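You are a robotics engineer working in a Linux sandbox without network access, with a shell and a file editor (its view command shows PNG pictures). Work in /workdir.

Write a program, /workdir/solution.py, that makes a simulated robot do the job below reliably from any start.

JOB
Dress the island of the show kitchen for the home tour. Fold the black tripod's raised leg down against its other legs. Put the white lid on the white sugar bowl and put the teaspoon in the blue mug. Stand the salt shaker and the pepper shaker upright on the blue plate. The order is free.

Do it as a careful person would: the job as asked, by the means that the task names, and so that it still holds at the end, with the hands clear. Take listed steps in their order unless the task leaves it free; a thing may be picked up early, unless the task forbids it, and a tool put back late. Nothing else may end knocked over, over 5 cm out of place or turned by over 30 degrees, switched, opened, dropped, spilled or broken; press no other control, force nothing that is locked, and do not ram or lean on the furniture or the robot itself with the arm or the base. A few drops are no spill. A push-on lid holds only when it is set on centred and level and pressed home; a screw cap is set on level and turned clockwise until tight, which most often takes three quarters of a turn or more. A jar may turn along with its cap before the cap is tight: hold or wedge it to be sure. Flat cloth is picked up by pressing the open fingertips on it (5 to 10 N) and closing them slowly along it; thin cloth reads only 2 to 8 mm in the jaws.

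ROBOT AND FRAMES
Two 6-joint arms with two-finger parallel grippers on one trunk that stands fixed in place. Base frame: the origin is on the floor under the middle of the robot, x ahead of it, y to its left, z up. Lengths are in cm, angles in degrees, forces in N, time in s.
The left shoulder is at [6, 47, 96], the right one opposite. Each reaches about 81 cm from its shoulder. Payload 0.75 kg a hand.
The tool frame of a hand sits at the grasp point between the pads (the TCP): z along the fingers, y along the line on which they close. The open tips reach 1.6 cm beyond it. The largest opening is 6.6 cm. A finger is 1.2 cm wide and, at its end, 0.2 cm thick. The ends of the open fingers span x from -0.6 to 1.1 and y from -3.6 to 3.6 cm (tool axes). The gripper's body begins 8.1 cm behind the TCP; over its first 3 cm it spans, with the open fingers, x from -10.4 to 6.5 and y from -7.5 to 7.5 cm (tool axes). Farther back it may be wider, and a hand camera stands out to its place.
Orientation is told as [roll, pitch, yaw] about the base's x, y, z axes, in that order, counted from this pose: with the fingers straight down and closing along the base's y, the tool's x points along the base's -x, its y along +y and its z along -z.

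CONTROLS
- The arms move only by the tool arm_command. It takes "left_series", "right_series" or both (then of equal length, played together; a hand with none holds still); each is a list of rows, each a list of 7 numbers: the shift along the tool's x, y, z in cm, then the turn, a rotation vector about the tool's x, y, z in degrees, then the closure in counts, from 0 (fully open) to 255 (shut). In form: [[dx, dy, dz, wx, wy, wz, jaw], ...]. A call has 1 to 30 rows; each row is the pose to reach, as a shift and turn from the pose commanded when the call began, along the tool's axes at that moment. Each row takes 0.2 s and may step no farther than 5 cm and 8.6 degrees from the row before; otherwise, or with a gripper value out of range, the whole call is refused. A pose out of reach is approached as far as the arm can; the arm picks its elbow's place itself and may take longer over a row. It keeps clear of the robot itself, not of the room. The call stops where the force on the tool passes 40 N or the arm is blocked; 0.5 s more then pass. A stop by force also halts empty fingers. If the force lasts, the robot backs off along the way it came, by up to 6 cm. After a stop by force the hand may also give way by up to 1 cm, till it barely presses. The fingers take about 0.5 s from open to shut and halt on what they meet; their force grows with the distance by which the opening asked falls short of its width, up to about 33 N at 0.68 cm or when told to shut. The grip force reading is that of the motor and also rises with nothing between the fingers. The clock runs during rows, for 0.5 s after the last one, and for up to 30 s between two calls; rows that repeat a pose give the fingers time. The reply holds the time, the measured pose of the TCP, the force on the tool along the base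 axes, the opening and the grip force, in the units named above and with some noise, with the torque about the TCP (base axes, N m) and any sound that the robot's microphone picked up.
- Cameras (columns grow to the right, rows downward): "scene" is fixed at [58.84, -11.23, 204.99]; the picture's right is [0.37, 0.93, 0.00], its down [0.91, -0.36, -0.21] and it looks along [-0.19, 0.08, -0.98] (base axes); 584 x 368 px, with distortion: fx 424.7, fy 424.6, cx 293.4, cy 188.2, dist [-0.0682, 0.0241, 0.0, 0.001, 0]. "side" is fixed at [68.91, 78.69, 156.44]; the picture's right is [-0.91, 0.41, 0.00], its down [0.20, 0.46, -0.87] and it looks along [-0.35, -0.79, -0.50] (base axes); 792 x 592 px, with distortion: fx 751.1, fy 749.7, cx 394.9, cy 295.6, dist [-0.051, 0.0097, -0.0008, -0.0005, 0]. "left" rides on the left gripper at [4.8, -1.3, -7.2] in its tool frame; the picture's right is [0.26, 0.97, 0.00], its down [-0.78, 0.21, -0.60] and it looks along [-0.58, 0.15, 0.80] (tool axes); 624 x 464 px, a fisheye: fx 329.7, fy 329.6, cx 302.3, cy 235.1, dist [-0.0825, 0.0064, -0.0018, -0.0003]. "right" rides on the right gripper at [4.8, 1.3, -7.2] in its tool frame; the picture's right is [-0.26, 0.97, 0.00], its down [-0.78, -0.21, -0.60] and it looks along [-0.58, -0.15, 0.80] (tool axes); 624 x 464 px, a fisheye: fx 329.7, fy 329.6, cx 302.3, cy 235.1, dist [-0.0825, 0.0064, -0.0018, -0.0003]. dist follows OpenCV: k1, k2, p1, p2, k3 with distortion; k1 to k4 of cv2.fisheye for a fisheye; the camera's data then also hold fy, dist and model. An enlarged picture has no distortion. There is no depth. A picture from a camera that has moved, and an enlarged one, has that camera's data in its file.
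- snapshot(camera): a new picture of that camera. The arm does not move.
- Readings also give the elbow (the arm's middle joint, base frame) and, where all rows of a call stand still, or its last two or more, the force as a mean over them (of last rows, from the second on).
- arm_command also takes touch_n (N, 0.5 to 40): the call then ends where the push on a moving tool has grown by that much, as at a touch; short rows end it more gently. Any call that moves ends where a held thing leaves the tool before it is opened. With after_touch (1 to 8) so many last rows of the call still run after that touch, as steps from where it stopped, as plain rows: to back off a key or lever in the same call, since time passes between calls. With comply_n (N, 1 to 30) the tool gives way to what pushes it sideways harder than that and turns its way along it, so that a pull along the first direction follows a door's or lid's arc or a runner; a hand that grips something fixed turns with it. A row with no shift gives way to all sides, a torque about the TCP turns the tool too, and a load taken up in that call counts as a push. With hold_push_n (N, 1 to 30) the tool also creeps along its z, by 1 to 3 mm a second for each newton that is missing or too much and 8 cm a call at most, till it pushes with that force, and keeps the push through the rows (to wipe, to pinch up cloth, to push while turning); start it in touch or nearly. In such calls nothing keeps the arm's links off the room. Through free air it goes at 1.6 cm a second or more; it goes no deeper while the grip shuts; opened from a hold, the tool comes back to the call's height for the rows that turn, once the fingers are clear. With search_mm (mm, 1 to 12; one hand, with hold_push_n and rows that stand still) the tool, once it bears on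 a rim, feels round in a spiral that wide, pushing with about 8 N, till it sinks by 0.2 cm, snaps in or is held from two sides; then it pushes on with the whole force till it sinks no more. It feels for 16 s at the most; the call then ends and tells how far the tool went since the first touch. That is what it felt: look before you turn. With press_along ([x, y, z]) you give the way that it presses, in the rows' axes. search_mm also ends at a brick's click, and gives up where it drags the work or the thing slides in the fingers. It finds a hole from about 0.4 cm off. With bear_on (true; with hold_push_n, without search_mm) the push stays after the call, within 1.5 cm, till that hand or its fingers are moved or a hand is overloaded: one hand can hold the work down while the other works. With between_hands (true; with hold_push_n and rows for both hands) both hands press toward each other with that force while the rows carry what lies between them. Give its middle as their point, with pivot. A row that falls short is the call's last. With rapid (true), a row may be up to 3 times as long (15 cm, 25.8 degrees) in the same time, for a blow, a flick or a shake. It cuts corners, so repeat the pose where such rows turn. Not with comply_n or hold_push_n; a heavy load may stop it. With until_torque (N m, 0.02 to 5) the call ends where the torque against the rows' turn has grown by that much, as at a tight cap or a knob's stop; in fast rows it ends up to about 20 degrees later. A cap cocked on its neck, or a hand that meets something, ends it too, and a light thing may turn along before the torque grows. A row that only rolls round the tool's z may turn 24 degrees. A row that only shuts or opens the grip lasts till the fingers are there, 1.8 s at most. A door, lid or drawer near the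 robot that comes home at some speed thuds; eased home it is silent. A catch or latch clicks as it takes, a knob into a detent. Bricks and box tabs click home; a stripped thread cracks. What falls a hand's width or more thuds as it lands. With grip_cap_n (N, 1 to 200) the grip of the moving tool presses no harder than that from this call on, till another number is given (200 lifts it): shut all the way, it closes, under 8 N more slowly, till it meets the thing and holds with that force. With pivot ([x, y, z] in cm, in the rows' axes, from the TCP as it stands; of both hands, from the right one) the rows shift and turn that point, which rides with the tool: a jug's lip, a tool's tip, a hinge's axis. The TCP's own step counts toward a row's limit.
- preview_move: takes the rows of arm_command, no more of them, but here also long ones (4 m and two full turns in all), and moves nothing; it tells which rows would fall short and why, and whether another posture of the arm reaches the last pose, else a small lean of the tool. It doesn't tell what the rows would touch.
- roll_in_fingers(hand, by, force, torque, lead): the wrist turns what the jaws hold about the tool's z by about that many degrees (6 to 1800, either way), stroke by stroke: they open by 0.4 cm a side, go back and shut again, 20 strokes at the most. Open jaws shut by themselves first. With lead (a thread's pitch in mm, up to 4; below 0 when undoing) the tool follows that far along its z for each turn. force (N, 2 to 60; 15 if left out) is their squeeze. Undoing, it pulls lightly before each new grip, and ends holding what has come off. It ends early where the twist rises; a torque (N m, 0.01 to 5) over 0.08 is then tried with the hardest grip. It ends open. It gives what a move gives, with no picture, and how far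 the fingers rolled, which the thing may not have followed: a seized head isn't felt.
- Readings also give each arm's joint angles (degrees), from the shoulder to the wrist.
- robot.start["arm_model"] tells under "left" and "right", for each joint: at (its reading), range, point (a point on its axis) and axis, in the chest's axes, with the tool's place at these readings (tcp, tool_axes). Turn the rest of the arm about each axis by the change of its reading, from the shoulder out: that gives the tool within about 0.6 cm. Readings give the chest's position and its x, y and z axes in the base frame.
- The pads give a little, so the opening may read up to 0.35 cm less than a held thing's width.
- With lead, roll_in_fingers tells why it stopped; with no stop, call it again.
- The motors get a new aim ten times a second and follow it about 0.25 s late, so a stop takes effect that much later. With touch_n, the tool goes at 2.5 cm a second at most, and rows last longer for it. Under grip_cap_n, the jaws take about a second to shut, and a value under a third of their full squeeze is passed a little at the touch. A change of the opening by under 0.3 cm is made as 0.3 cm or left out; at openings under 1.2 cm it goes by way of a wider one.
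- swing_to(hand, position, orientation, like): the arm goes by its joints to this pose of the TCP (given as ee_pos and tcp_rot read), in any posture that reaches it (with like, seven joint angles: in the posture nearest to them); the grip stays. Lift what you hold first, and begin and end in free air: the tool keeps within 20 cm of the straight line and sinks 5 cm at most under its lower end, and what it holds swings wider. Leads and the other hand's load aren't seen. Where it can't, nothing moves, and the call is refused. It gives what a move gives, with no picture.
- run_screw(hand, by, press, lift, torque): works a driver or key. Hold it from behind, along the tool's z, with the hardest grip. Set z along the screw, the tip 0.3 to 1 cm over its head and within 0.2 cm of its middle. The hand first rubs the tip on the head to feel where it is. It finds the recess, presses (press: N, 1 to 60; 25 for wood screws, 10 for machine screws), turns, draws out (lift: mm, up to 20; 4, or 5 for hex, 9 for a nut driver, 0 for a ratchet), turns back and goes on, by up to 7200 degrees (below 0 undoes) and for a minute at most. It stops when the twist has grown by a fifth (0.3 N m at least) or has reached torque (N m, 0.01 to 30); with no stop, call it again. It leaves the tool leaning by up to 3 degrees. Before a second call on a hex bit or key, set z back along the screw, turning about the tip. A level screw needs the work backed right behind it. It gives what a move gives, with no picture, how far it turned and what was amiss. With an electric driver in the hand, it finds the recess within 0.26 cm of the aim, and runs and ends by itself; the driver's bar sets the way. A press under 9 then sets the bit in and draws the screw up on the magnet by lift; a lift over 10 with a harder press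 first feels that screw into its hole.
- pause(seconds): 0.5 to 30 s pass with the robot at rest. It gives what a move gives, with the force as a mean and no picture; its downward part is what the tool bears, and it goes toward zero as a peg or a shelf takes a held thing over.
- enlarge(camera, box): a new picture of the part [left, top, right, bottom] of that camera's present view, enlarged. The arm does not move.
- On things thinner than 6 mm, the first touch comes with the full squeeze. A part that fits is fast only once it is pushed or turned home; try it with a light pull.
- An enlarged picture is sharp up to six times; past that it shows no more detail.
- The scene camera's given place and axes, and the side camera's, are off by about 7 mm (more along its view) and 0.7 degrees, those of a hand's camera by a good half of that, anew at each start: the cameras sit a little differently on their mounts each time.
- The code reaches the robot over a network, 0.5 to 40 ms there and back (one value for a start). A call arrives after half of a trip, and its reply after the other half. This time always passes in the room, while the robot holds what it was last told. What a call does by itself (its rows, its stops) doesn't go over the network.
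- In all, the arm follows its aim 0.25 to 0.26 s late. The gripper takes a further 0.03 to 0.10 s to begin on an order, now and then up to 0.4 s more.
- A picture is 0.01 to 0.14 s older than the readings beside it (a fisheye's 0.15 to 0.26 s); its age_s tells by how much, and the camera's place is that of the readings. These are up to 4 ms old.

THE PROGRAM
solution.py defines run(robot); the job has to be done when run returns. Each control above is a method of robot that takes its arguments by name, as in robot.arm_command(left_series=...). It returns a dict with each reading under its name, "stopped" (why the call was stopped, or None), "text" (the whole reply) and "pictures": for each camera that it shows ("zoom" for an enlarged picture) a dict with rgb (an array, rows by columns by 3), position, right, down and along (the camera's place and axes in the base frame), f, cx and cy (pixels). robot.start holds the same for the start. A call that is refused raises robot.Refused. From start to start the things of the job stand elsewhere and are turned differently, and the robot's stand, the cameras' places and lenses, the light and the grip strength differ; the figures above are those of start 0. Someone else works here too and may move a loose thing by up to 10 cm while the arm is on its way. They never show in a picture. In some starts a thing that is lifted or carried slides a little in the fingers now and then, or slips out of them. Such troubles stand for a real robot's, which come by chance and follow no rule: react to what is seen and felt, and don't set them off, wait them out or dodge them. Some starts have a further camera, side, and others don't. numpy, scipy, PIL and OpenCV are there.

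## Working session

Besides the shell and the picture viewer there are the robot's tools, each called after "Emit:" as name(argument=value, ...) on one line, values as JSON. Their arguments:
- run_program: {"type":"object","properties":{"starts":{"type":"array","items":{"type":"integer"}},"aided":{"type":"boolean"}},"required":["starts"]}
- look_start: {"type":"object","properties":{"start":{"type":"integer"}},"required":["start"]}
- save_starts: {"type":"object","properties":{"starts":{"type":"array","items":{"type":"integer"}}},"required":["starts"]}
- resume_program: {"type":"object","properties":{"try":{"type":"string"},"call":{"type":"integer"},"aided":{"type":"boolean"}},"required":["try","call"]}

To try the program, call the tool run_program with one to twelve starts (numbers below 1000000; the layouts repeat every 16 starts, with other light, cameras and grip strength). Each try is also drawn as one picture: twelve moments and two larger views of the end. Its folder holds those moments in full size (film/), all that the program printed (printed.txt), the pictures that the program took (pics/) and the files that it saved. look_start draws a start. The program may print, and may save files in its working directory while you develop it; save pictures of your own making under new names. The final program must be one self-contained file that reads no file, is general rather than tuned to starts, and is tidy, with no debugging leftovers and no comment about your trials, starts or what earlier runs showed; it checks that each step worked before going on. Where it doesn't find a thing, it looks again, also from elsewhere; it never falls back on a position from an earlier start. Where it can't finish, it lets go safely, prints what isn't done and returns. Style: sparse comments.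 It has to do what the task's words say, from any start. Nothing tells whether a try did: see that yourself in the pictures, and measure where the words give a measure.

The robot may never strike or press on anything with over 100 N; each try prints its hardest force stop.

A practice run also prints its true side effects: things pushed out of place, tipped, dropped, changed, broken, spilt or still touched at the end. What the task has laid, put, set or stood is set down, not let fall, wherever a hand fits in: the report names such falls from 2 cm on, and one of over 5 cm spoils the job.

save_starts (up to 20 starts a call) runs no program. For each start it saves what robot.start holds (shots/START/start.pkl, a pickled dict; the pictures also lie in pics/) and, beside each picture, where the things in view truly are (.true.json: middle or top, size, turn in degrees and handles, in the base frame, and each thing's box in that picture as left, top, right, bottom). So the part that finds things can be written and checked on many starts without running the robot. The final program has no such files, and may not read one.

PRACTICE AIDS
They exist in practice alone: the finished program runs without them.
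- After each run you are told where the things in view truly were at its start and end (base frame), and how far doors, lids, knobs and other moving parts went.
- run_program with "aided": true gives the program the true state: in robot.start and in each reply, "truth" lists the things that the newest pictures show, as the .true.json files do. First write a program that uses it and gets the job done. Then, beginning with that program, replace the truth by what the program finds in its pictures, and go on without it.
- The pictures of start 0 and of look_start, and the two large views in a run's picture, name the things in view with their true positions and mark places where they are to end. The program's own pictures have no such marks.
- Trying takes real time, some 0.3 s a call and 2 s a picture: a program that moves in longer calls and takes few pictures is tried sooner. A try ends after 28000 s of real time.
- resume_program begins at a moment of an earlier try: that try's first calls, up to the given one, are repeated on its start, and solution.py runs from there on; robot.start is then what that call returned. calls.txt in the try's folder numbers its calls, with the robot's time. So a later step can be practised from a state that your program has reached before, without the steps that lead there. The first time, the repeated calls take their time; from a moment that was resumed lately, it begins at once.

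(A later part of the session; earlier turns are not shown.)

View /tmp/m.png

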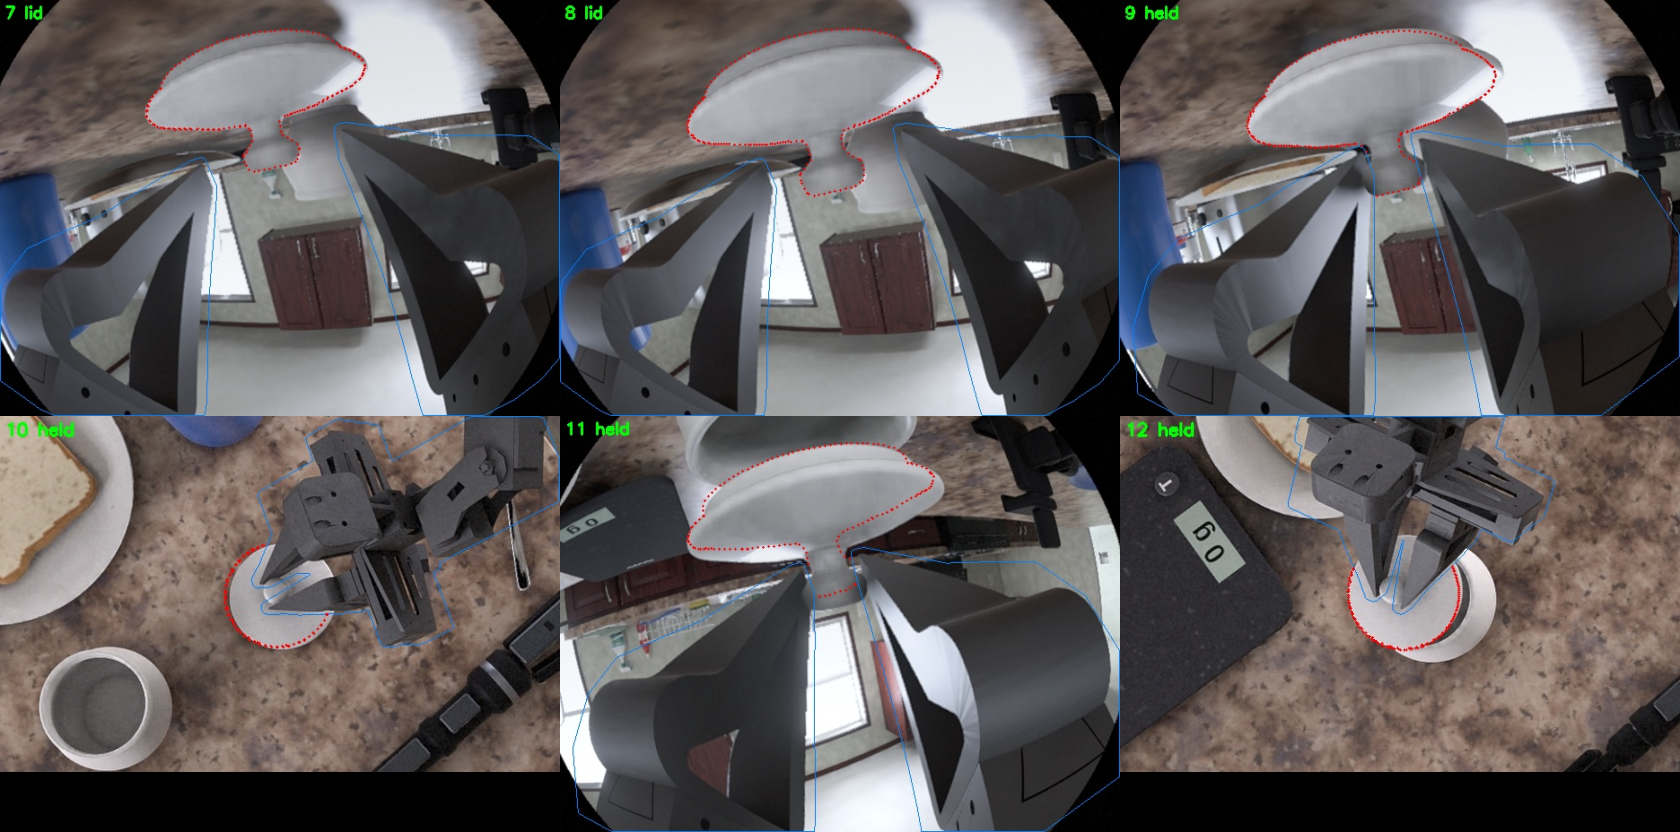

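```bash
cd /workdir; ls runs/014_start23/pics | head -70 | tr '\n' ' '; ls runs/014_start23/pics | wc -l; head -c 700 runs/014_start23/pics/$(ls runs/014_start23/pics | grep json | sed -n 30p); head -30 runs/014_start23/calls.txt | tr '\n' ';'; du -sh runs
```

```text
000_left.json 000_left.png 000_right.json 000_right.png 000_scene.json 000_scene.png 000_side.json 000_side.png 003_scene.json 003_scene.png 004_zoom.json 004_zoom.png 005_zoom.json 005_zoom.png 006_zoom.json 006_zoom.png 007_zoom.json 007_zoom.png 008_zoom.json 008_zoom.png 009_zoom.json 009_zoom.png 010_zoom.json 010_zoom.png 011_zoom.json 011_zoom.png 012_zoom.json 012_zoom.png 013_zoom.json 013_zoom.png 014_zoom.json 014_zoom.png 016_zoom.json 016_zoom.png 017_zoom.json 017_zoom.png 022_left.json 022_left.png 026_left.json 026_left.png 029_left.json 029_left.png 033_left.json 033_left.png 036_left.json 036_left.png 041_left.json 041_left.png 044_left.json 044_left.png 048_left.json 048_left.png 056_right.json 056_right.png 060_right.json 060_right.png 062_right.json 062_right.png 066_right.json 066_right.png 069_right.json 069_right.png 073_right.json 073_right.png 075_right.json 075_right.png 079_right.json 079_right.png 083_scene.json 083_scene.png 332
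{"position": [34.98, -21.89, 124.8], "right": [0.7481, 0.6628, 0.0326], "down": [0.6626, -0.7433, -0.0925], "along": [-0.037, 0.0907, -0.9952], "f": 329.7, "cx": 302.3, "cy": 235.1, "fy": 329.6, "dist": [-0.0825, 0.0064, -0.0018, -0.0003], "model": "fisheye", "age_s": 0.172}1 2.6 s swing_to;2 4.2 s swing_to;3 4.2 s snapshot;4 5.2 s enlarge;5 5.7 s enlarge;6 6.2 s enlarge;7 6.5 s enlarge;8 7.0 s enlarge;9 7.3 s enlarge;10 7.8 s enlarge;11 8.2 s enlarge;12 8.6 s enlarge;13 9.1 s enlarge;14 9.5 s enlarge;15 9.9 s enlarge;16 10.4 s enlarge;17 17.0 s arm_command;18 22.6 s arm_command;19 22.6 s snapshot;20 27.8 s arm_command;21 31.7 s arm_command;22 31.7 s snapshot;23 36.3 s arm_command;24 36.3 s snapshot;25 41.0 s arm_command;26 44.9 s arm_command;27 44.9 s snapshot;28 50.2 s arm_command;29 50.2 s snapshot;30 56.7 s arm_command;2.3G	runs
```

```bash
cd /workdir; wc -l dev/src/*; cat dev/build.sh; cat dev/src/10_geometry.py
```

```text
  293 dev/src/10_geometry.py
  241 dev/src/15_shapes.py
  252 dev/src/20_arm.py
  126 dev/src/30_route.py
  202 dev/src/40_survey.py
  271 dev/src/50_plan.py
  358 dev/src/60_job.py
 1743 total
#!/bin/bash
cd /workdir; cat dev/src/[0-9]*.py "$@" > solution.py; python -c "import solution"
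"""Dress the island: fold the tripod's leg, lid on the bowl, spoon in the mug, shakers on the plate.

The overhead camera maps the counter and finds the things. Each hand camera is located on that
map by the counter's grain, which calibrates the arm. Lengths are in cm, angles in degrees.
"""
import collections
import contextlib
import copy
import functools
import itertools
import math
from dataclasses import dataclass, field, replace

import cv2
import numpy as np
from scipy import fft, ndimage
from scipy.optimize import least_squares
from scipy.spatial.distance import cdist
from scipy.spatial.transform import Rotation
from scipy.stats import qmc

TOP = 91.5
UP = np.array([0.0, 0.0, 1.0])
FINGERS_DOWN = np.diag([-1.0, 1.0, -1.0])


class Trouble(Exception):
    """A step did not go as planned; the caller looks again and starts it anew."""


# ---------------------------------------------------------------- geometry

def rot_x(angle):
    c, s = math.cos(math.radians(angle)), math.sin(math.radians(angle))
    return np.array([[1, 0, 0], [0, c, -s], [0, s, c]])


def rot_y(angle):
    c, s = math.cos(math.radians(angle)), math.sin(math.radians(angle))
    return np.array([[c, 0, s], [0, 1, 0], [-s, 0, c]])


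def rot_z(angle):
    c, s = math.cos(math.radians(angle)), math.sin(math.radians(angle))
    return np.array([[c, -s, 0], [s, c, 0], [0, 0, 1]])


def from_rotvec(vector):
    return cv2.Rodrigues(np.radians(np.asarray(vector, float)))[0]


def to_rotvec(matrix):
    return Rotation.from_matrix(matrix).as_rotvec(degrees=True)


def norm(vector):
    return np.linalg.norm(vector, axis=-1)


def unit(vector):
    return vector / (norm(vector)[..., None] + 1e-12)


def heading(vector):
    return math.degrees(math.atan2(vector[1], vector[0]))


def angle_between(a, b):
    return math.degrees(math.acos(np.clip(unit(a) @ unit(b), -1, 1)))


@dataclass
class Pose:
    p: np.ndarray
    R: np.ndarray = field(default_factory=lambda: np.eye(3))

    def __matmul__(self, other):
        return Pose(self.p + self.R @ other.p, self.R @ other.R)

    def inverse(self):
        return Pose(-self.R.T @ self.p, self.R.T)

    def apply(self, points):
        return np.asarray(points) @ self.R.T + self.p

    def shifted(self, by):
        return Pose(self.p + by, self.R)

    def nudged(self, by):
        """Shifted by by[:3] and turned about its own origin by the rotation vector by[3:]."""
        return Pose(self.p + by[:3], from_rotvec(by[3:]) @ self.R)

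    def towards(self, other, share):
        return self.nudged(share * np.r_[other.p - self.p, to_rotvec(other.R @ self.R.T)])


def hand_axes(azimuth, tilt, roll=0.0):
    """Tool axes with the fingers leaning by tilt from straight down toward azimuth."""
    return rot_z(azimuth) @ rot_y(-tilt) @ FINGERS_DOWN @ rot_z(roll)


def meet_plane(origin, rays, height):
    return origin + rays * ((height - origin[2]) / np.minimum(rays[..., 2:], -0.02))


def robust_fit(residual, start, scales, prior=None, rounds=3, anchor=None):
    """Gauss-Newton with Cauchy weights on the rows of residual(x); prior holds x near the anchor."""
    x = np.array(start, float)
    anchor = x.copy() if anchor is None else anchor
    stiffness = np.diag(1 / np.square(np.full(len(x), 100.0) if prior is None else prior))
    for scale in np.repeat(scales, rounds):
        r = residual(x)
        jacobian = np.stack([(residual(x + step) - r) / 1e-3 for step in 1e-3 * np.eye(len(x))], -1)
        weight = 1 / np.sqrt(scale ** 2 + np.square(r).sum(1))
        a = (jacobian * weight[:, None, None]).reshape(-1, len(x))
        b = (r * weight[:, None]).ravel()
        x = x - np.linalg.solve(a.T @ a + stiffness, a.T @ b + stiffness @ (x - anchor))
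    return x


# ---------------------------------------------------------------- pictures

class View:
    """A picture with its lens and pose."""

    def __init__(self, picture):
        u, _, v = np.linalg.svd(np.array([picture[k] for k in ("right", "down", "along")], float).T)
        self.pose = Pose(np.array(picture["position"], float), u @ v)
        self.focal = np.array([picture["f"], picture.get("fy", picture["f"])], float)
        self.centre = np.array([picture["cx"], picture["cy"]], float)
        self.fisheye = picture.get("model") == "fisheye"
        self.dist = np.array(picture.get("dist", np.zeros(5)), float)
        self.rgb = picture["rgb"]

    def placed(self, pose):
        other = copy.copy(self)
        other.pose = pose
        return other

    def project(self, points):
        x, y, z = np.moveaxis((np.asarray(points) - self.pose.p) @ self.pose.R, -1, 0)
        k = self.dist
        if self.fisheye:
            r = np.hypot(x, y) + 1e-9
            t = np.minimum(np.arctan2(r, z), 1.7)
            gain = t * np.polyval([k[3], k[2], k[1], k[0], 1], t * t) / r
            u, v = x * gain, y * gain
        else:
            x, y = x / np.maximum(z, 0.1), y / np.maximum(z, 0.1)
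            r2 = np.minimum(x * x + y * y, 2.0)
            gain = np.polyval([k[4], k[1], k[0], 1], r2)
            u = x * gain + 2 * k[2] * x * y + k[3] * (r2 + 2 * x * x)
            v = y * gain + 2 * k[3] * x * y + k[2] * (r2 + 2 * y * y)
        return np.stack([u, v], -1) * self.focal + self.centre

    def shows(self, pixels, margin=2):
        height, width = self.rgb.shape[:2]
        inside = ((pixels >= margin) & (pixels < [width - 1 - margin, height - 1 - margin])).all(-1)
        if self.fisheye:
            inside &= norm(pixels - [width / 2, height / 2]) < 0.48 * width - margin
        return inside

    def sample(self, points):
        """The colours at a grid of points in the room, and where they are in the picture."""
        pixels = self.project(points).astype(np.float32)
        colours = cv2.remap(self.rgb, pixels[..., 0], pixels[..., 1], cv2.INTER_LINEAR)
        return colours, self.shows(pixels) & colours.any(-1)


class Grid:
    """A level raster over the counter: rows run along x, columns along y."""

    def __init__(self, step, low=(16.0, -76.0), high=(96.0, 80.0)):
        self.step, self.low = step, np.array(low, float)
        self.shape = tuple(np.round((np.array(high) - low) / step).astype(int))

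    def points(self, height):
        return self.at(np.moveaxis(np.indices(self.shape), 0, -1), height)

    def at(self, cells, height):
        flat = self.low + np.asarray(cells) * self.step
        return np.concatenate([flat, np.full(flat.shape[:-1] + (1,), height)], -1)

    def cells(self, points):
        return np.round((np.asarray(points)[..., :2] - self.low) / self.step).astype(int)


def blur(image, sigma):
    return cv2.GaussianBlur(image.astype(np.float32), (0, 0), sigma)


def overhead_mosaic(robot):
    """One sharp picture of the counter, joined from enlargements of the overhead camera."""
    whole = View(robot.snapshot(camera="scene")["pictures"]["scene"])
    height, width = whole.rgb.shape[:2]
    focal = (whole.pose.p[2] - TOP) / 0.095
    zoom = focal / whole.focal[0]
    mosaic = copy.copy(whole)
    mosaic.focal, mosaic.dist, mosaic.fisheye = np.array([focal, focal]), np.zeros(5), False
    mosaic.centre = 1.08 * zoom * whole.centre
    size = (int(1.08 * zoom * width), int(1.08 * zoom * height))
    rays = (np.moveaxis(np.indices(size[::-1])[::-1], 0, -1) - mosaic.centre) / focal
    rays = np.dstack([rays, np.ones(size[::-1])]) @ whole.pose.R.T
    coarse, seen = whole.sample(whole.pose.p + 100 * rays)
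    total, weights = 1e-3 * coarse * seen[..., None], np.full(size[::-1], 1e-3)

    counter = whole.project(Grid(4.0, (26, -62), (88, 66)).points(TOP)).reshape(-1, 2)
    span = np.array([width, height]) / zoom
    starts = [np.linspace(0, full - part, math.ceil(zoom * 1.06)) for full, part in zip((width, height), span)]
    for corner in map(np.array, itertools.product(*starts)):
        if ((counter > corner) & (counter < corner + span)).all(1).sum() < 3:
            continue
        box = [float(v) for v in (*corner, *(corner + span))]
        tile = View(robot.enlarge(camera="scene", box=box)["pictures"]["zoom"])
        scale = focal / tile.focal[0]
        warp = np.c_[scale * np.eye(2), mosaic.centre - scale * tile.centre]
        feather = ndimage.distance_transform_cdt(np.pad(np.ones(tile.rgb.shape[:2], bool)[2:-2, 2:-2], 2))
        weight = cv2.warpAffine(np.minimum(feather, 12).astype(np.float32), warp, size)
        colours = cv2.warpAffine(tile.rgb, warp, size, flags=cv2.INTER_CUBIC)
        both = (weight > 1) & seen & (colours.max(-1) < 240) & (coarse.max(-1) < 240)
        if both.sum() > 500:
            gain = coarse[both].mean(0) / colours[both].mean(0)
            total += colours * gain * weight[..., None]
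            weights += weight
    mosaic.rgb = np.clip(total / weights[..., None] + 0.5, 0, 255).astype(np.uint8)
    return mosaic


class GrainMap:
    """The counter's grain as seen from above; a hand camera is located by matching it."""

    def __init__(self, mosaic):
        self.levels = {step: self.grain(mosaic, Grid(step))[0] for step in (0.2, 0.1)}

    @staticmethod
    def grain(view, grid):
        colours, seen = view.sample(grid.points(TOP))
        light = np.log(colours.mean(-1) + 12) * seen
        fine, broad = (blur(light, s) / (blur(seen, s) + 1e-6) for s in (1.2, 8))
        return (fine - broad) * seen, seen

    def matches(self, view, step, search, half=14):
        """Rays of the camera (its own axes) and the points of the counter that they show."""
        reference, whole = self.levels[step], Grid(step)
        radius = min(40.0, 3.6 * (view.pose.p[2] - TOP))
        border = half + search
        low = np.maximum(whole.cells(view.pose.p - radius), search)
        high = np.minimum(whole.cells(view.pose.p + radius), np.array(whole.shape) - search)
        if (high - low < 4 * half).any():
            return np.zeros((0, 3)), np.zeros((0, 3))
        image, seen = self.grain(view, Grid(step, whole.low + low * step, whole.low + high * step))
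        complete = ndimage.minimum_filter(seen, 2 * half + 1, mode="constant")
        stride = int(np.clip(radius / step / 18, 7, 20))
        sources, targets = [], []
        for i, j in np.argwhere(complete[::stride, ::stride]) * stride:
            cell = low + (i, j)
            patch = image[i - half:i + half + 1, j - half:j + half + 1]
            if norm(whole.at(cell, TOP)[:2] - view.pose.p[:2]) > radius or patch.std() < 0.015:
                continue
            area = reference[cell[0] - border:cell[0] + border + 1, cell[1] - border:cell[1] + border + 1]
            score = cv2.matchTemplate(area, patch, cv2.TM_CCOEFF_NORMED)
            _, best, _, (b, a) = cv2.minMaxLoc(score)
            if best > 0.55 and 0 < min(a, b) and max(a, b) < 2 * search:
                peak = [peak_offset(*score[a - 1:a + 2, b]) + a, peak_offset(*score[a, b - 1:b + 2]) + b]
                sources.append(cell)
                targets.append(cell + peak - search)
        sources, targets = (whole.at(np.reshape(c, (-1, 2)), TOP) for c in (sources, targets))
        return unit((sources - view.pose.p) @ view.pose.R), targets

    def locate(self, view, rough):
        """The matches that agree on one pose of the camera, or None."""
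        stages = [(0.2, 32, (3, 1.5, 0.7, 0.3)), (0.2, 8, (0.7, 0.3))] if rough else []
        for step, search, scales in stages + [(0.1, 8, (0.4, 0.15)), (0.1, 3, (0.1, 0.06))]:
            rays, points = self.matches(view, step, search)
            if len(rays) < 15:
                return None

            def misses(change):
                pose = view.pose.nudged(change)
                return (meet_plane(pose.p, rays @ pose.R.T, TOP) - points)[:, :2]

            change = robust_fit(misses, np.zeros(6), scales, prior=[2, 2, 2, 5, 5, 5])
            agree = norm(misses(change)) < 0.12
            view = view.placed(view.pose.nudged(change))
        if agree.sum() < 25 or agree.mean() < 0.65:
            return None
        keep = np.flatnonzero(agree)
        keep = keep[np.linspace(0, len(keep) - 1, min(len(keep), 60)).astype(int)]
        return rays[keep], points[keep]


def peak_offset(before, peak, after):
    return 0.5 * (before - after) / np.minimum(before - 2 * peak + after, -1e-9)
```

```bash
cd /workdir; cat dev/src/15_shapes.py dev/src/20_arm.py
```

```text
# ---------------------------------------------------------------- shapes and their outlines

def lathe(*profile, axes=np.eye(3)):
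    """Convex slices of a round body, from (radius, height) pairs."""
    turn = np.radians(np.arange(0, 360, 7.5))
    rings = [np.c_[r * np.cos(turn), r * np.sin(turn), np.full(len(turn), z)] @ axes.T for r, z in profile]
    return [np.r_[a, b] for a, b in zip(rings, rings[1:])]


def bar(*stations):
    """Convex pieces of a bar along x, from (x, z, half width, half thickness) at each station."""
    section = np.array([(y * a, z * b) for a, b in ((1, 0.6), (0.8, 1)) for y in (-1, 1) for z in (-1, 1)])
    rings = [np.c_[np.full(8, x), section * (width, depth) + (0, z)] for x, z, width, depth in stations]
    return [np.r_[a, b] for a, b in zip(rings, rings[1:])]


def strokes(radius, height, slant):
    """Short strokes round a circle, at a slant to its radius."""
    return np.array([[rot_z(a) @ [radius, 0, height], rot_z(a + slant)[:, 0]] for a in range(0, 360, 10)])


def lines_across(places, half_width, height, count=8):
    """Strokes along y at these places along x."""
    return np.array([[(x, y, height), (0, 1, 0)] for x in places for y in np.linspace(-half_width, half_width, count)])


@dataclass
class Shape:
    """Layers of convex parts, front to back, and the tone of each layer.

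    Marks and sheen are strokes (point, direction) within the outline, of which only marks are
    sharp edges. Unseen parts only stand in the way.
    """
    layers: list
    tones: tuple = ()
    round: bool = True
    marks: np.ndarray = ()
    sheen: np.ndarray = ()
    unseen: list = field(default_factory=list)

    @property
    def parts(self):
        return [part for layer in self.layers for part in layer]

    @property
    def points(self):
        return np.concatenate(self.parts + self.unseen)


LID_SEAT, KNOB_HEIGHT = 5.8, 3.1
LID = Shape([lathe((3.28, 0), (3.32, 0.7), (3.85, 0.7), (3.92, 0.85), (3.82, 1.02), (2.4, 1.52), (0.68, 1.88),
                   (0.52, 2.1), (0.52, 2.55), (0.93, 2.9), (0.97, 3.15), (0.87, 3.5), (0.7, 3.6))], ("white",))
BOWL = Shape([lathe((3.5, 6.45), (3.5, 6.46)),
              lathe((2.8, 0), (2.85, 0.5), (3.6, 1.1), (4.2, 2.0), (4.45, 3.0), (4.38, 3.9), (4.08, 4.9),
                    (3.82, 5.7), (3.92, 5.95), (3.92, 6.4), (3.8, 6.5))], ("shade", "white"))
COVERED_BOWL = Shape([[part + LID_SEAT * UP for part in LID.layers[0]], BOWL.layers[1]], ("white",))

MUG_FLOOR, MUG_RIM, MUG_MOUTH = 0.7, 9.5, 3.5
MUG_HANDLE = bar((3.9, 7.8, 0.6, 0.5), (5.8, 7.9, 0.6, 0.5), (7.3, 6.3, 0.6, 1.3))
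MUG = Shape([lathe((MUG_MOUTH, 9.45), (MUG_MOUTH, 9.46)),
             lathe((3.4, 0), (3.8, 0.5), *[(3.88, z) for z in np.linspace(2, MUG_RIM, 5)])], ("grey", "blue"),
            unseen=MUG_HANDLE)
FILLED_MUG = replace(MUG, unseen=MUG_HANDLE + lathe((6.5, MUG_RIM), (6.5, 14)))

PLATE_FLOOR, PLATE_FLAT = 0.6, 5.85
PLATE = Shape([lathe((5.8, 0), (9.95, 1.8), (9.95, 2.0))], ("blue",))

SHAKER_RADIUS = 2.1
SHAKER = Shape([lathe((1.67, 6.84), (1.67, 7.84), (1.5, 8.1), (0.9, 8.66), (0.3, 8.82)),
                lathe((1.68, 3.35), (1.63, 5.2)), lathe((1.79, 0.45), (1.68, 3.35))],
               unseen=lathe((SHAKER_RADIUS, 0), (2.0, 3), (1.85, 5.8)))
# From above, a cap mirrors the room in radial sectors round a plain middle.
CAP = Shape([lathe((1.52, 8.1), (1.52, 8.11))], ("chrome",),
            sheen=np.r_[strokes(0.8, 8.55, 90), strokes(1.15, 8.35, 0), strokes(1.3, 8.2, 0)])

SPOON_HANDLE = [(x, z, width, 0.08) for x, z, width in (
    (-6.9, 0.22, 0.27), (-6.6, 0.17, 0.44), (-5.6, 0.1, 0.45), (-4, 0.32, 0.41), (-2, 0.7, 0.32), (0, 1.08, 0.24),
    (1.7, 1.3, 0.2), (2.8, 1.12, 0.26))]
SPOON_BOWL = np.concatenate(lathe((1, 0.97), (0.85, 0.5), (0.45, 0.1), (0.1, 0))) * (2.2, 1.43, 1) + (4.85, 0, 0)
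SPOON = Shape([bar(*SPOON_HANDLE) + [SPOON_BOWL]], ("steel",), round=False)

# The tripod's frame lies on the counter under its hub, x toward the head.
TRIPOD_AXIS = Pose(2.9 * UP, rot_y(-2.7))
LEG_LENGTH, LEG_BACK, LEG_ROLL = 18.2, 0.36, 9.8
LEG = Shape([bar(*[(-x, 0, 1.0, LEG_BACK) for x in np.linspace(0.5, LEG_LENGTH, 12)])], round=False)
UPPER_LEG = replace(LEG, marks=lines_across((-15.95, -3.75, -3.25), 0.4, LEG_BACK, 16))


def leg_pose(opening, roll=0.0):
    """A leg's frame on the tripod: at its hinge, y along the hinge, the leg along -x, z out of its back."""
    return TRIPOD_AXIS @ Pose(np.zeros(3), rot_x(LEG_ROLL + roll)) @ Pose(1.43 * UP, rot_y(opening))


TRIPOD_BODY = lathe((1.5, -0.2), (1.85, 0.3), (1.85, 3.0), (1.35, 3.6), *[(1.35, x) for x in np.linspace(6, 18.6, 6)],
                    (1.15, 18.9), (1.15, 20.6), (0.6, 21.3), (0.6, 22), axes=rot_y(90))
TRIPOD_HEAD = bar((22, 0, 1.5, 1.3), (25, 0, 1.5, 1.3)) + bar((25.3, 0.8, 2.2, 4.9), (28.3, 0.8, 2.2, 4.9))
TRIPOD_PANELS = lines_across((3.95, 6.65, 8.8, 16.8), 0.7, 1.4, 16)
TRIPOD = Shape([[TRIPOD_AXIS.apply(part) for part in TRIPOD_BODY + TRIPOD_HEAD]
                + [leg_pose(*leg).apply(part) for leg in ((7.7, -120), (2.2, 120)) for part in LEG.parts]],
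               ("dark",), round=False, marks=np.stack([TRIPOD_AXIS.apply(TRIPOD_PANELS[:, 0]), TRIPOD_PANELS[:, 1]], 1),
               unseen=[part + (23.4, 3, 0) for part in lathe((1.6, 3), (1.6, 5.5))])


def draw_parts(view, parts, pose, mask):
    """Fill the parts into the mask; returns the corners of each one's outline, as points and pixels."""
    pixels = view.project(pose.apply(np.concatenate(parts))).astype(np.float32)
    hulls = []
    for part, flat in zip(parts, np.split(pixels, np.cumsum([len(part) for part in parts]))):
        corners = cv2.convexHull(flat, returnPoints=False)[:, 0]
        cv2.fillConvexPoly(mask, np.round(8 * flat[corners]).astype(np.int32), 1, shift=3)
        hulls.append((part[corners], flat[corners]))
    return hulls


def disc(radius):
    return cv2.getStructuringElement(cv2.MORPH_ELLIPSE, (2 * radius + 1, 2 * radius + 1))


def pick(image, pixels):
    """The image's values at the nearest pixels."""
    columns, rows = np.moveaxis(np.round(pixels).astype(int), -1, 0)
    return image[np.clip(rows, 0, image.shape[0] - 1), np.clip(columns, 0, image.shape[1] - 1)]


class Edges:
    """A view's edges, against which shapes are fitted; hidden masks what stands in front."""

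    def __init__(self, view, hidden=None):
        self.view = view
        self.hidden = np.zeros(view.rgb.shape[:2], np.uint8) if hidden is None else hidden
        light = blur(np.log(view.rgb + np.float32(25)), 0.8)
        across, down = (cv2.Sobel(light, cv2.CV_32F, k, 1 - k, scale=1 / 8) for k in (1, 0))
        self.slopes = np.dstack([across, down])
        slope = across + 1j * down
        self.directions = np.square(slope).sum(-1) / (np.square(np.abs(slope)).sum(-1) + 0.03 ** 2)

    def without(self, parts, pose, margin=5):
        """The same edges with these parts in front of them."""
        other, mask = copy.copy(self), np.zeros_like(self.hidden)
        draw_parts(self.view, parts, pose, mask)
        other.hidden = self.hidden | cv2.dilate(mask, disc(margin))
        return other

    def outline(self, shape, pose):
        """Points on the shape's outline, in its own frame, with their normals in the picture."""
        mask, found = np.zeros_like(self.hidden), [np.zeros((0, 5))]
        for layer in shape.layers:
            for points, pixels in draw_parts(self.view, layer, pose, mask):
                spans = np.roll(pixels, -1, 0) - pixels
                ends = np.cumsum(norm(spans))
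                marks = np.arange(0.5, ends[-1], 2.0)
                side = np.searchsorted(ends, marks)
                share = (1 - (ends[side] - marks) / norm(spans[side]))[:, None]
                normals = unit(spans[side][:, ::-1] * [1, -1])
                free = pick(mask, pixels[side] + share * spans[side] + 2 * normals) == 0
                found.append(np.c_[points[side] + share * (np.roll(points, -1, 0) - points)[side], normals][free])
        points, directions = np.reshape([*shape.marks, *shape.sheen], (-1, 2, 3)).swapaxes(0, 1)
        spans = self.view.project(pose.apply(points + 0.01 * directions)) - self.view.project(pose.apply(points))
        found = np.concatenate(found + [np.c_[points, unit(spans[:, ::-1] * [1, -1])]])
        return found[:, :3], found[:, 3:]

    def visible(self, pixels):
        return self.view.shows(pixels, 4) & (pick(self.hidden, pixels) == 0)

    def agreement(self, shape, poses, smear=0):
        """How well the edges run along the shape at each of some nearby poses: near 1 if they do, near 0 by chance."""
        points, normals = (part[::1 + smear] for part in self.outline(shape, poses[0]))
        directions = ndimage.gaussian_filter(self.directions, smear) if smear else self.directions
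        pixels = self.view.project([pose.apply(points) for pose in poses])
        along, seen = (pick(directions, pixels) * np.square(normals @ [1, -1j])).real, self.visible(pixels)
        return (along * seen).sum(-1) / np.maximum(seen.sum(-1), 80 / (1 + smear))

    def nearest_edges(self, shape, pose, reach):
        """Points of the outline, their normals, and the edges found within reach of them."""
        points, normals = self.outline(replace(shape, sheen=()), pose)
        pixels = self.view.project(pose.apply(points))
        offsets = np.arange(-1.5 * reach, 1.5 * reach + 0.1, 0.5)
        probes = (pixels[:, None] + offsets[:, None] * normals[:, None]).astype(np.float32)
        slopes = cv2.remap(self.slopes, probes[..., 0], probes[..., 1], cv2.INTER_LINEAR)
        strength = norm(np.einsum("nskc,nk->nsc", slopes.reshape(len(pixels), -1, 2, 3), normals))
        peaks = (strength[:, 1:-1] >= strength[:, :-2]) & (strength[:, 1:-1] > strength[:, 2:])
        merit = np.sqrt(strength[:, 1:-1]) * peaks * np.exp(-0.5 * np.square(offsets[1:-1] / reach))
        rows, best = np.arange(len(pixels)), merit.argmax(1) + 1
        exact = offsets[best] + 0.5 * peak_offset(*(strength[rows, best + k] for k in (-1, 0, 1)))
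        edges = pixels + np.clip(exact, -2 * reach, 2 * reach)[:, None] * normals
        clear = (merit.max(1) > 0.1) & self.visible(pixels)
        return points[clear], normals[clear], edges[clear]


def fit_score(sights, shape, pose):
    return float(np.mean([edges.agreement(shape, [pose])[0] for edges in sights]))


def refine(sights, shape, placing, start, spread):
    """The parameters near start that put the outline of placing(parameters) on the pictures' edges."""
    x = np.array(start, float)
    for reach in (3, 2, 1.5):
        found = [(edges.view, *edges.nearest_edges(shape, placing(x), reach)) for edges in sights]

        def misses(trial):
            pose = placing(trial)
            return np.concatenate([((view.project(pose.apply(points)) - edges) * normals).sum(1, keepdims=True)
                                   for view, points, normals, edges in found])

        x = robust_fit(misses, x, (reach / 2,), prior=np.asarray(spread) / 4, anchor=np.zeros(len(x)))
    return x


def ranked_trials(sights, shape, placing, centre, spread, tries, smear=0):
    samples = 2 * qmc.Halton(len(spread), scramble=False).random(tries) - 1
    trials = np.r_[[centre], centre + samples * spread]
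    poses = [placing(x) for x in trials]
    return trials[np.argsort(-sum(edges.agreement(shape, poses, smear) for edges in sights))]


def search(sights, shape, placing, spread, tries=400):
    """The best fit, and its score, of a shape whose pose is placing(parameters), these within spread of zero."""
    starts = [np.zeros(len(spread))]
    for size in (1.0, 0.35):
        starts += list(ranked_trials(sights, shape, placing, starts[-1], size * np.array(spread), tries)[1::-1])
    fits = [refine(sights, shape, placing, x, spread) for x in starts] + starts[-1:]
    return max(((x, fit_score(sights, shape, placing(x))) for x in fits), key=lambda fit: fit[1])


def wide_search(sights, shape, placing, spread, peaks=4):
    """Like search, for a spread of many pixels: the best peaks in smeared edges are searched closely."""
    spread, fits = np.array(spread, float), []
    trials = ranked_trials(sights, shape, placing, np.zeros(len(spread)), spread, 2500, smear=4)
    for _ in range(peaks):
        centre = trials[0]
        x, score = search(sights, shape, lambda x: placing(centre + x), 0.2 * spread, tries=200)
        fits.append((centre + x, score))
        trials = trials[np.abs((trials - centre) / spread).max(1) > 0.25]
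    return max(fits, key=lambda fit: fit[1])


def on_counter(pose):
    """A placing that shifts a pose along the counter and, given a third parameter, turns it."""
    return lambda x: Pose(pose.p + [x[0], x[1], 0], rot_z(sum(x[2:])) @ pose.R)


# ---------------------------------------------------------------- arms

UPPER_ARM, FOREARM, HAND_LENGTH, UPPER_ARM_LEAN = 30.585, 30.0, 20.0, 11.22
WRIST_TO_TOOL = np.array([[0.0, 0, 1], [0, 1, 0], [-1, 0, 0]])
JOINT_LOW = np.array([-150, -70, 28, -150, 12, -168])
JOINT_HIGH = np.array([150, 66, 165, 150, 122, 168])
FULL_GAP = 6.6

# A joint rests short of its aim by SAG per N m of weight, give or take its friction.
SAG = np.array([0, 0.192, 0.1, 0, 0.3, 0])
FRICTION = np.array([0.18, 0.3, 0.2, 0.12, 0.15, 0.15])
FRICTION_PER_LOAD = np.array([0, 0.094, 0.043, 0, 0.15, 0])
# With the elbow straighter than this, opposed friction in shoulder and elbow reads as a collision.
STRETCHED = 54.0

# Calibration of an arm: joint offsets, bending per N m, camera mount, place of the shoulder.
CALIBRATION_PRIOR = np.r_[[1.5, 1, 1, 3, 3, 3], [0.08, 0.1, 0.3], [0.45] * 3, [0.25] * 3, [0.05] * 3]


class Arm:
    """One arm. Joints are waist, shoulder, elbow, forearm roll, wrist pitch and tool roll."""

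    def __init__(self, robot, side):
        self.robot, self.side = robot, side
        self.outward = 1 if side == "left" else -1
        self.signs = np.array([-self.outward, 1, 1, -self.outward, 1, -self.outward])
        start = robot.start
        self.shoulder = np.add(start["arm_model"][side]["point"][1], start["chest position"])
        self.calibration = np.zeros(len(CALIBRATION_PRIOR))
        self.sightings = []
        self.learned = {1: np.zeros(6), 0: np.zeros(6), -1: np.zeros(6)}
        self.senses = np.zeros(6, int)
        self.jaw = 0
        self.take_readings(start)
        self.aim, self.aim_known = self.chain(self.read)[0], False
        self.mount = self.aim.inverse() @ View(start["pictures"][side]).pose

    def chain(self, q):
        """Nominal tool pose, and a point on each joint's axis with its direction."""
        waist = rot_z(q[0])
        elbow = self.shoulder + waist @ rot_y(q[1] + UPPER_ARM_LEAN)[:, 2] * UPPER_ARM
        forearm = waist @ rot_y(q[1] + q[2] - 90)
        wrist = elbow + forearm[:, 0] * FOREARM
        rolled = forearm @ rot_x(q[3])
        tool = rolled @ rot_y(q[4]) @ rot_x(q[5]) @ WRIST_TO_TOOL
        points = np.array([self.shoulder, self.shoulder, elbow, wrist, wrist, wrist])
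        axes = np.array([UP, waist[:, 1], waist[:, 1], forearm[:, 0], rolled[:, 1], tool[:, 2]])
        return Pose(wrist + tool[:, 2] * HAND_LENGTH, tool), points, axes

    def solve(self, pose):
        """Nominal joints for a tool pose, elbow up; None if it is too far."""
        wrist = pose.p - pose.R[:, 2] * HAND_LENGTH - self.shoulder
        far = norm(wrist)
        if not 12 < far < UPPER_ARM + FOREARM - 0.02:
            return None
        lift = math.acos((UPPER_ARM ** 2 + far ** 2 - FOREARM ** 2) / (2 * UPPER_ARM * far))
        bend = math.acos((far ** 2 - UPPER_ARM ** 2 - FOREARM ** 2) / (2 * UPPER_ARM * FOREARM))
        shoulder = math.degrees(math.acos(wrist[2] / far) - lift) - UPPER_ARM_LEAN
        elbow = math.degrees(bend) + UPPER_ARM_LEAN
        m = (rot_z(heading(wrist)) @ rot_y(shoulder + elbow - 90)).T @ pose.R @ WRIST_TO_TOOL.T
        pitch = math.degrees(math.acos(np.clip(m[0, 0], -1, 1)))
        return np.array([heading(wrist), shoulder, elbow, heading([-m[2, 0], m[1, 0]]), pitch,
                         heading([m[0, 2], m[0, 1]])])

    def weights(self, q):
        """Torque of the arm's own weight about each joint, in N m."""
        tool, points, axes = self.chain(q)
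        middles = np.array([(points[1] + points[2]) / 2, (points[2] + points[3]) / 2, points[3] + 8 * tool.R[:, 2]])
        carried = np.array([[1, 1, 1]] * 2 + [[0, 1, 1]] + [[0, 0, 1]] * 3) * [0.8, 0.8, 0.9]
        levers = carried @ middles - carried.sum(1)[:, None] * points
        return 0.0981 * (axes[:, 1] * levers[:, 0] - axes[:, 0] * levers[:, 1])

    def joint_errors(self, q, calibration):
        return calibration[:6] + np.insert(calibration[6:9], [0, 2, 3], 0) * self.weights(q)

    def true_pose(self, read, calibration=None):
        calibration = self.calibration if calibration is None else calibration
        return self.chain(read + self.joint_errors(read, calibration))[0].shifted(calibration[15:])

    def camera_pose(self, read, calibration):
        return self.true_pose(read, calibration) @ self.mount.nudged(calibration[9:15])

    def joints_for(self, pose):
        """The readings at which the tool truly has this pose; None if it cannot get there."""
        q = self.solve(pose.shifted(-self.calibration[15:]))
        if q is None:
            return None
        q = q - self.joint_errors(q, self.calibration)
        return q if ((q > JOINT_LOW) & (q < JOINT_HIGH)).all() else None

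    @property
    def pose(self):
        return self.true_pose(self.read)

    def take_readings(self, reply):
        q = np.delete(reply[self.side + "_joint angles"], 2) * self.signs
        turn = Rotation.from_euler("xyz", reply[self.side + "_tcp_rot"], degrees=True).as_matrix() @ FINGERS_DOWN
        tool, points, axes = self.chain(q)
        jacobian = np.r_[np.radians(np.cross(axes, tool.p - points).T) / 0.015, axes.T / 0.1, np.eye(6) / 0.08]
        error = np.r_[(reply[self.side + "_ee_pos"] - tool.p) / 0.015, to_rotvec(turn @ tool.R.T) / 0.1, np.zeros(6)]
        self.read = q + np.linalg.lstsq(jacobian, error, rcond=None)[0]
        self.gap = reply[self.side + "_finger_gap"]

    def aim_for(self, q, senses):
        """The aim that brings the joints to rest at q when they get there turning in these senses."""
        load = self.weights(q)
        learned = np.array([self.learned[s][j] for j, s in enumerate(senses)])
        return q - SAG * load + senses * (FRICTION + FRICTION_PER_LOAD * np.abs(load)) + learned

    def swing(self, q):
        """A free-air move to an absolute pose, after which the commanded pose is known."""
        senses = np.sign(q - self.read).astype(int)
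        aim = self.aim_for(q, senses)
        tool = self.chain(aim)[0]
        angles = Rotation.from_matrix(tool.R @ FINGERS_DOWN).as_euler("xyz", degrees=True)
        self.command(self.robot.swing_to, hand=self.side, position=tool.p.tolist(), orientation=angles.tolist(),
                     like=np.insert(aim * self.signs, 2, 0).tolist())
        self.aim, self.aim_known, self.senses = tool, True, senses

    def command(self, control, **arguments):
        try:
            reply = control(**arguments)
        except self.robot.Refused as refusal:
            raise Trouble(f"the {self.side} arm refused: {refusal}") from refusal
        self.take_readings(reply)
        if reply["stopped"]:
            self.aim, self.aim_known = self.chain(self.read)[0], False
            self.senses = np.zeros(6, int)
            raise Trouble(f"the {self.side} arm stopped: {reply['stopped']}")

    def send(self, aims):
        """Command a list of (tool pose, jaw) pairs, cut into rows and calls that the robot takes."""
        rows, last = [], self.aim
        for pose, jaw in aims:
            count = math.ceil(max(norm(pose.p - last.p) / 4.5, norm(to_rotvec(pose.R @ last.R.T)) / 8, 1e-9))
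            rows += [(last.towards(pose, (k + 1) / count), jaw) for k in range(count)]
            last = pose
        for part in np.array_split(np.arange(len(rows)), math.ceil(len(rows) / 30)):
            back = self.aim.inverse()
            steps = [(back @ rows[k][0], rows[k][1]) for k in part]
            series = [[*step.p.tolist(), *to_rotvec(step.R).tolist(), int(jaw)] for step, jaw in steps]
            self.jaw = rows[part[-1]][1]
            self.command(self.robot.arm_command, **{self.side + "_series": series})
            self.aim = rows[part[-1]][0]

    def follow(self, path, learn=True):
        """Drive the readings through a list of joint vectors, one a row, allowing for friction."""
        aims, last, senses = [], self.read, self.senses
        for q in path:
            turning = np.abs(q - last) > 0.02
            senses = np.where(turning, np.sign(q - last), senses).astype(int)
            if min(q[2], last[2]) < STRETCHED and senses[1] * senses[2] < 0:
                stairs, senses = self.stairs(last, q, senses)
                aims += stairs
            else:
                aims.append(self.aim_for(q, senses))
            last = q
        self.send([(self.chain(aim)[0], self.jaw) for aim in aims + aims[-1:] * 2])
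        self.senses = senses
        if learn:
            for j, sense in enumerate(senses):
                lesson = 0.7 * np.clip(last[j] - self.read[j], -0.5, 0.5) * abs(sense)
                self.learned[sense][j] = np.clip(self.learned[sense][j] + lesson, -0.8, 0.8)

    def hurry(self, path):
        """Follow a path through free air, twice as fast in its middle."""
        self.follow([q for k, q in enumerate(path) if k % 2 or not 3 <= k < len(path) - 6])

    def stairs(self, start, end, senses):
        """Turn shoulder and elbow by turns, the one that lifts the hand first, the other relaxed."""
        first, second = (1, 2) if senses[1] < 0 else (2, 1)
        count = math.ceil(max(min(abs(end - start)[1:3]), 0.01) / 0.6)
        aims = []
        for k in range(count):
            before, after = (start + (end - start) * share / count for share in (k, k + 1))
            halfway = after.copy()
            halfway[second] = before[second]
            for q, resting in ((halfway, second), (after, first)):
                state = np.where(np.arange(6) == resting, 0, senses)
                aims += [self.aim_for(q, state)] * 2
        return aims, state

    def line(self, goal, step=1.0):
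        """Joint vectors along the straight line to a pose, slowing toward its end."""
        here = self.pose
        length = max(norm(goal.p - here.p) / step, norm(to_rotvec(goal.R @ here.R.T)) / (4 * step))
        count = math.ceil(length + 1.5) if length > 0.3 else 1
        shares = 1 - np.linspace(1, 0, count + 1)[1:] ** 1.5
        path = [self.joints_for(here.towards(goal, share)) for share in shares]
        if any(q is None for q in path) or np.abs(np.diff([self.read] + path, axis=0)).max() > 40:
            raise Trouble(f"the {self.side} arm cannot move straight there")
        return path

    def move(self, goal, step=1.0, within=None, learn=True):
        """Move straight to a pose; with within, correct until the tool is that near."""
        self.follow(self.line(goal, step), learn)
        for _ in range(3 if within else 0):
            if norm(goal.p - self.pose.p) < within:
                break
            self.follow(self.line(goal), learn)

    def open_to(self, gap, rows=1):
        jaws = np.linspace(self.jaw, 255 * (1 - gap / FULL_GAP), rows + 1)[1:]
        self.send([(self.aim, round(jaw)) for jaw in jaws])

    def picture(self):
        """A picture of the hand camera at its calibrated pose, and the readings that go with it."""
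        view = View(self.robot.snapshot(camera=self.side)["pictures"][self.side])
        read = self.solve(view.pose @ self.mount.inverse())
        return view.placed(self.camera_pose(read, self.calibration)), read

    def sight_errors(self, calibration, move_points=None):
        """By how much the matched rays miss their points on the counter, in standard deviations."""
        errors = []
        for read, rays, points in self.sightings:
            camera = self.camera_pose(read, calibration)
            towards = ((move_points(points) if move_points else points) - camera.p) @ camera.R
            spread = np.hypot(0.0015, 0.04 / norm(towards))
            errors.append(((unit(towards) - rays) / spread[:, None]).ravel())
        return np.concatenate(errors + [calibration / CALIBRATION_PRIOR])

    def look(self, grain, rough=False):
        """Take a picture and, if the counter's grain shows in it, refine the calibration."""
        view, read = self.picture()
        found = grain.locate(view, rough)
        if found:
            self.sightings.append((read, *found))
            self.calibration = least_squares(self.sight_errors, self.calibration, x_scale=CALIBRATION_PRIOR,
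                                             max_nfev=6).x
        return view.placed(self.camera_pose(read, self.calibration))


def calibrate_overhead(arms, given):
    """Fit the overhead camera's pose together with both arms; returns its correction."""
    prior = np.array([0.5, 0.5, 1.0, 0.5, 0.5, 0.5])

    def mover(change):
        pose = given.nudged(change)
        return lambda points: meet_plane(pose.p, (points - given.p) @ given.R @ pose.R.T, TOP)

    def errors(x):
        parts = [arm.sight_errors(c, mover(x[:6])) for arm, c in zip(arms, np.split(x[6:], len(arms)))]
        return np.concatenate(parts + [x[:6] / prior])

    start = np.concatenate([np.zeros(6)] + [arm.calibration for arm in arms])
    x = least_squares(errors, start, x_scale=np.r_[prior, np.tile(CALIBRATION_PRIOR, len(arms))], max_nfev=10).x
    for arm, calibration in zip(arms, np.split(x[6:], len(arms))):
        arm.calibration = calibration
        arm.sightings = [(read, rays, mover(x[:6])(points)) for read, rays, points in arm.sightings]
    return x[:6]
```

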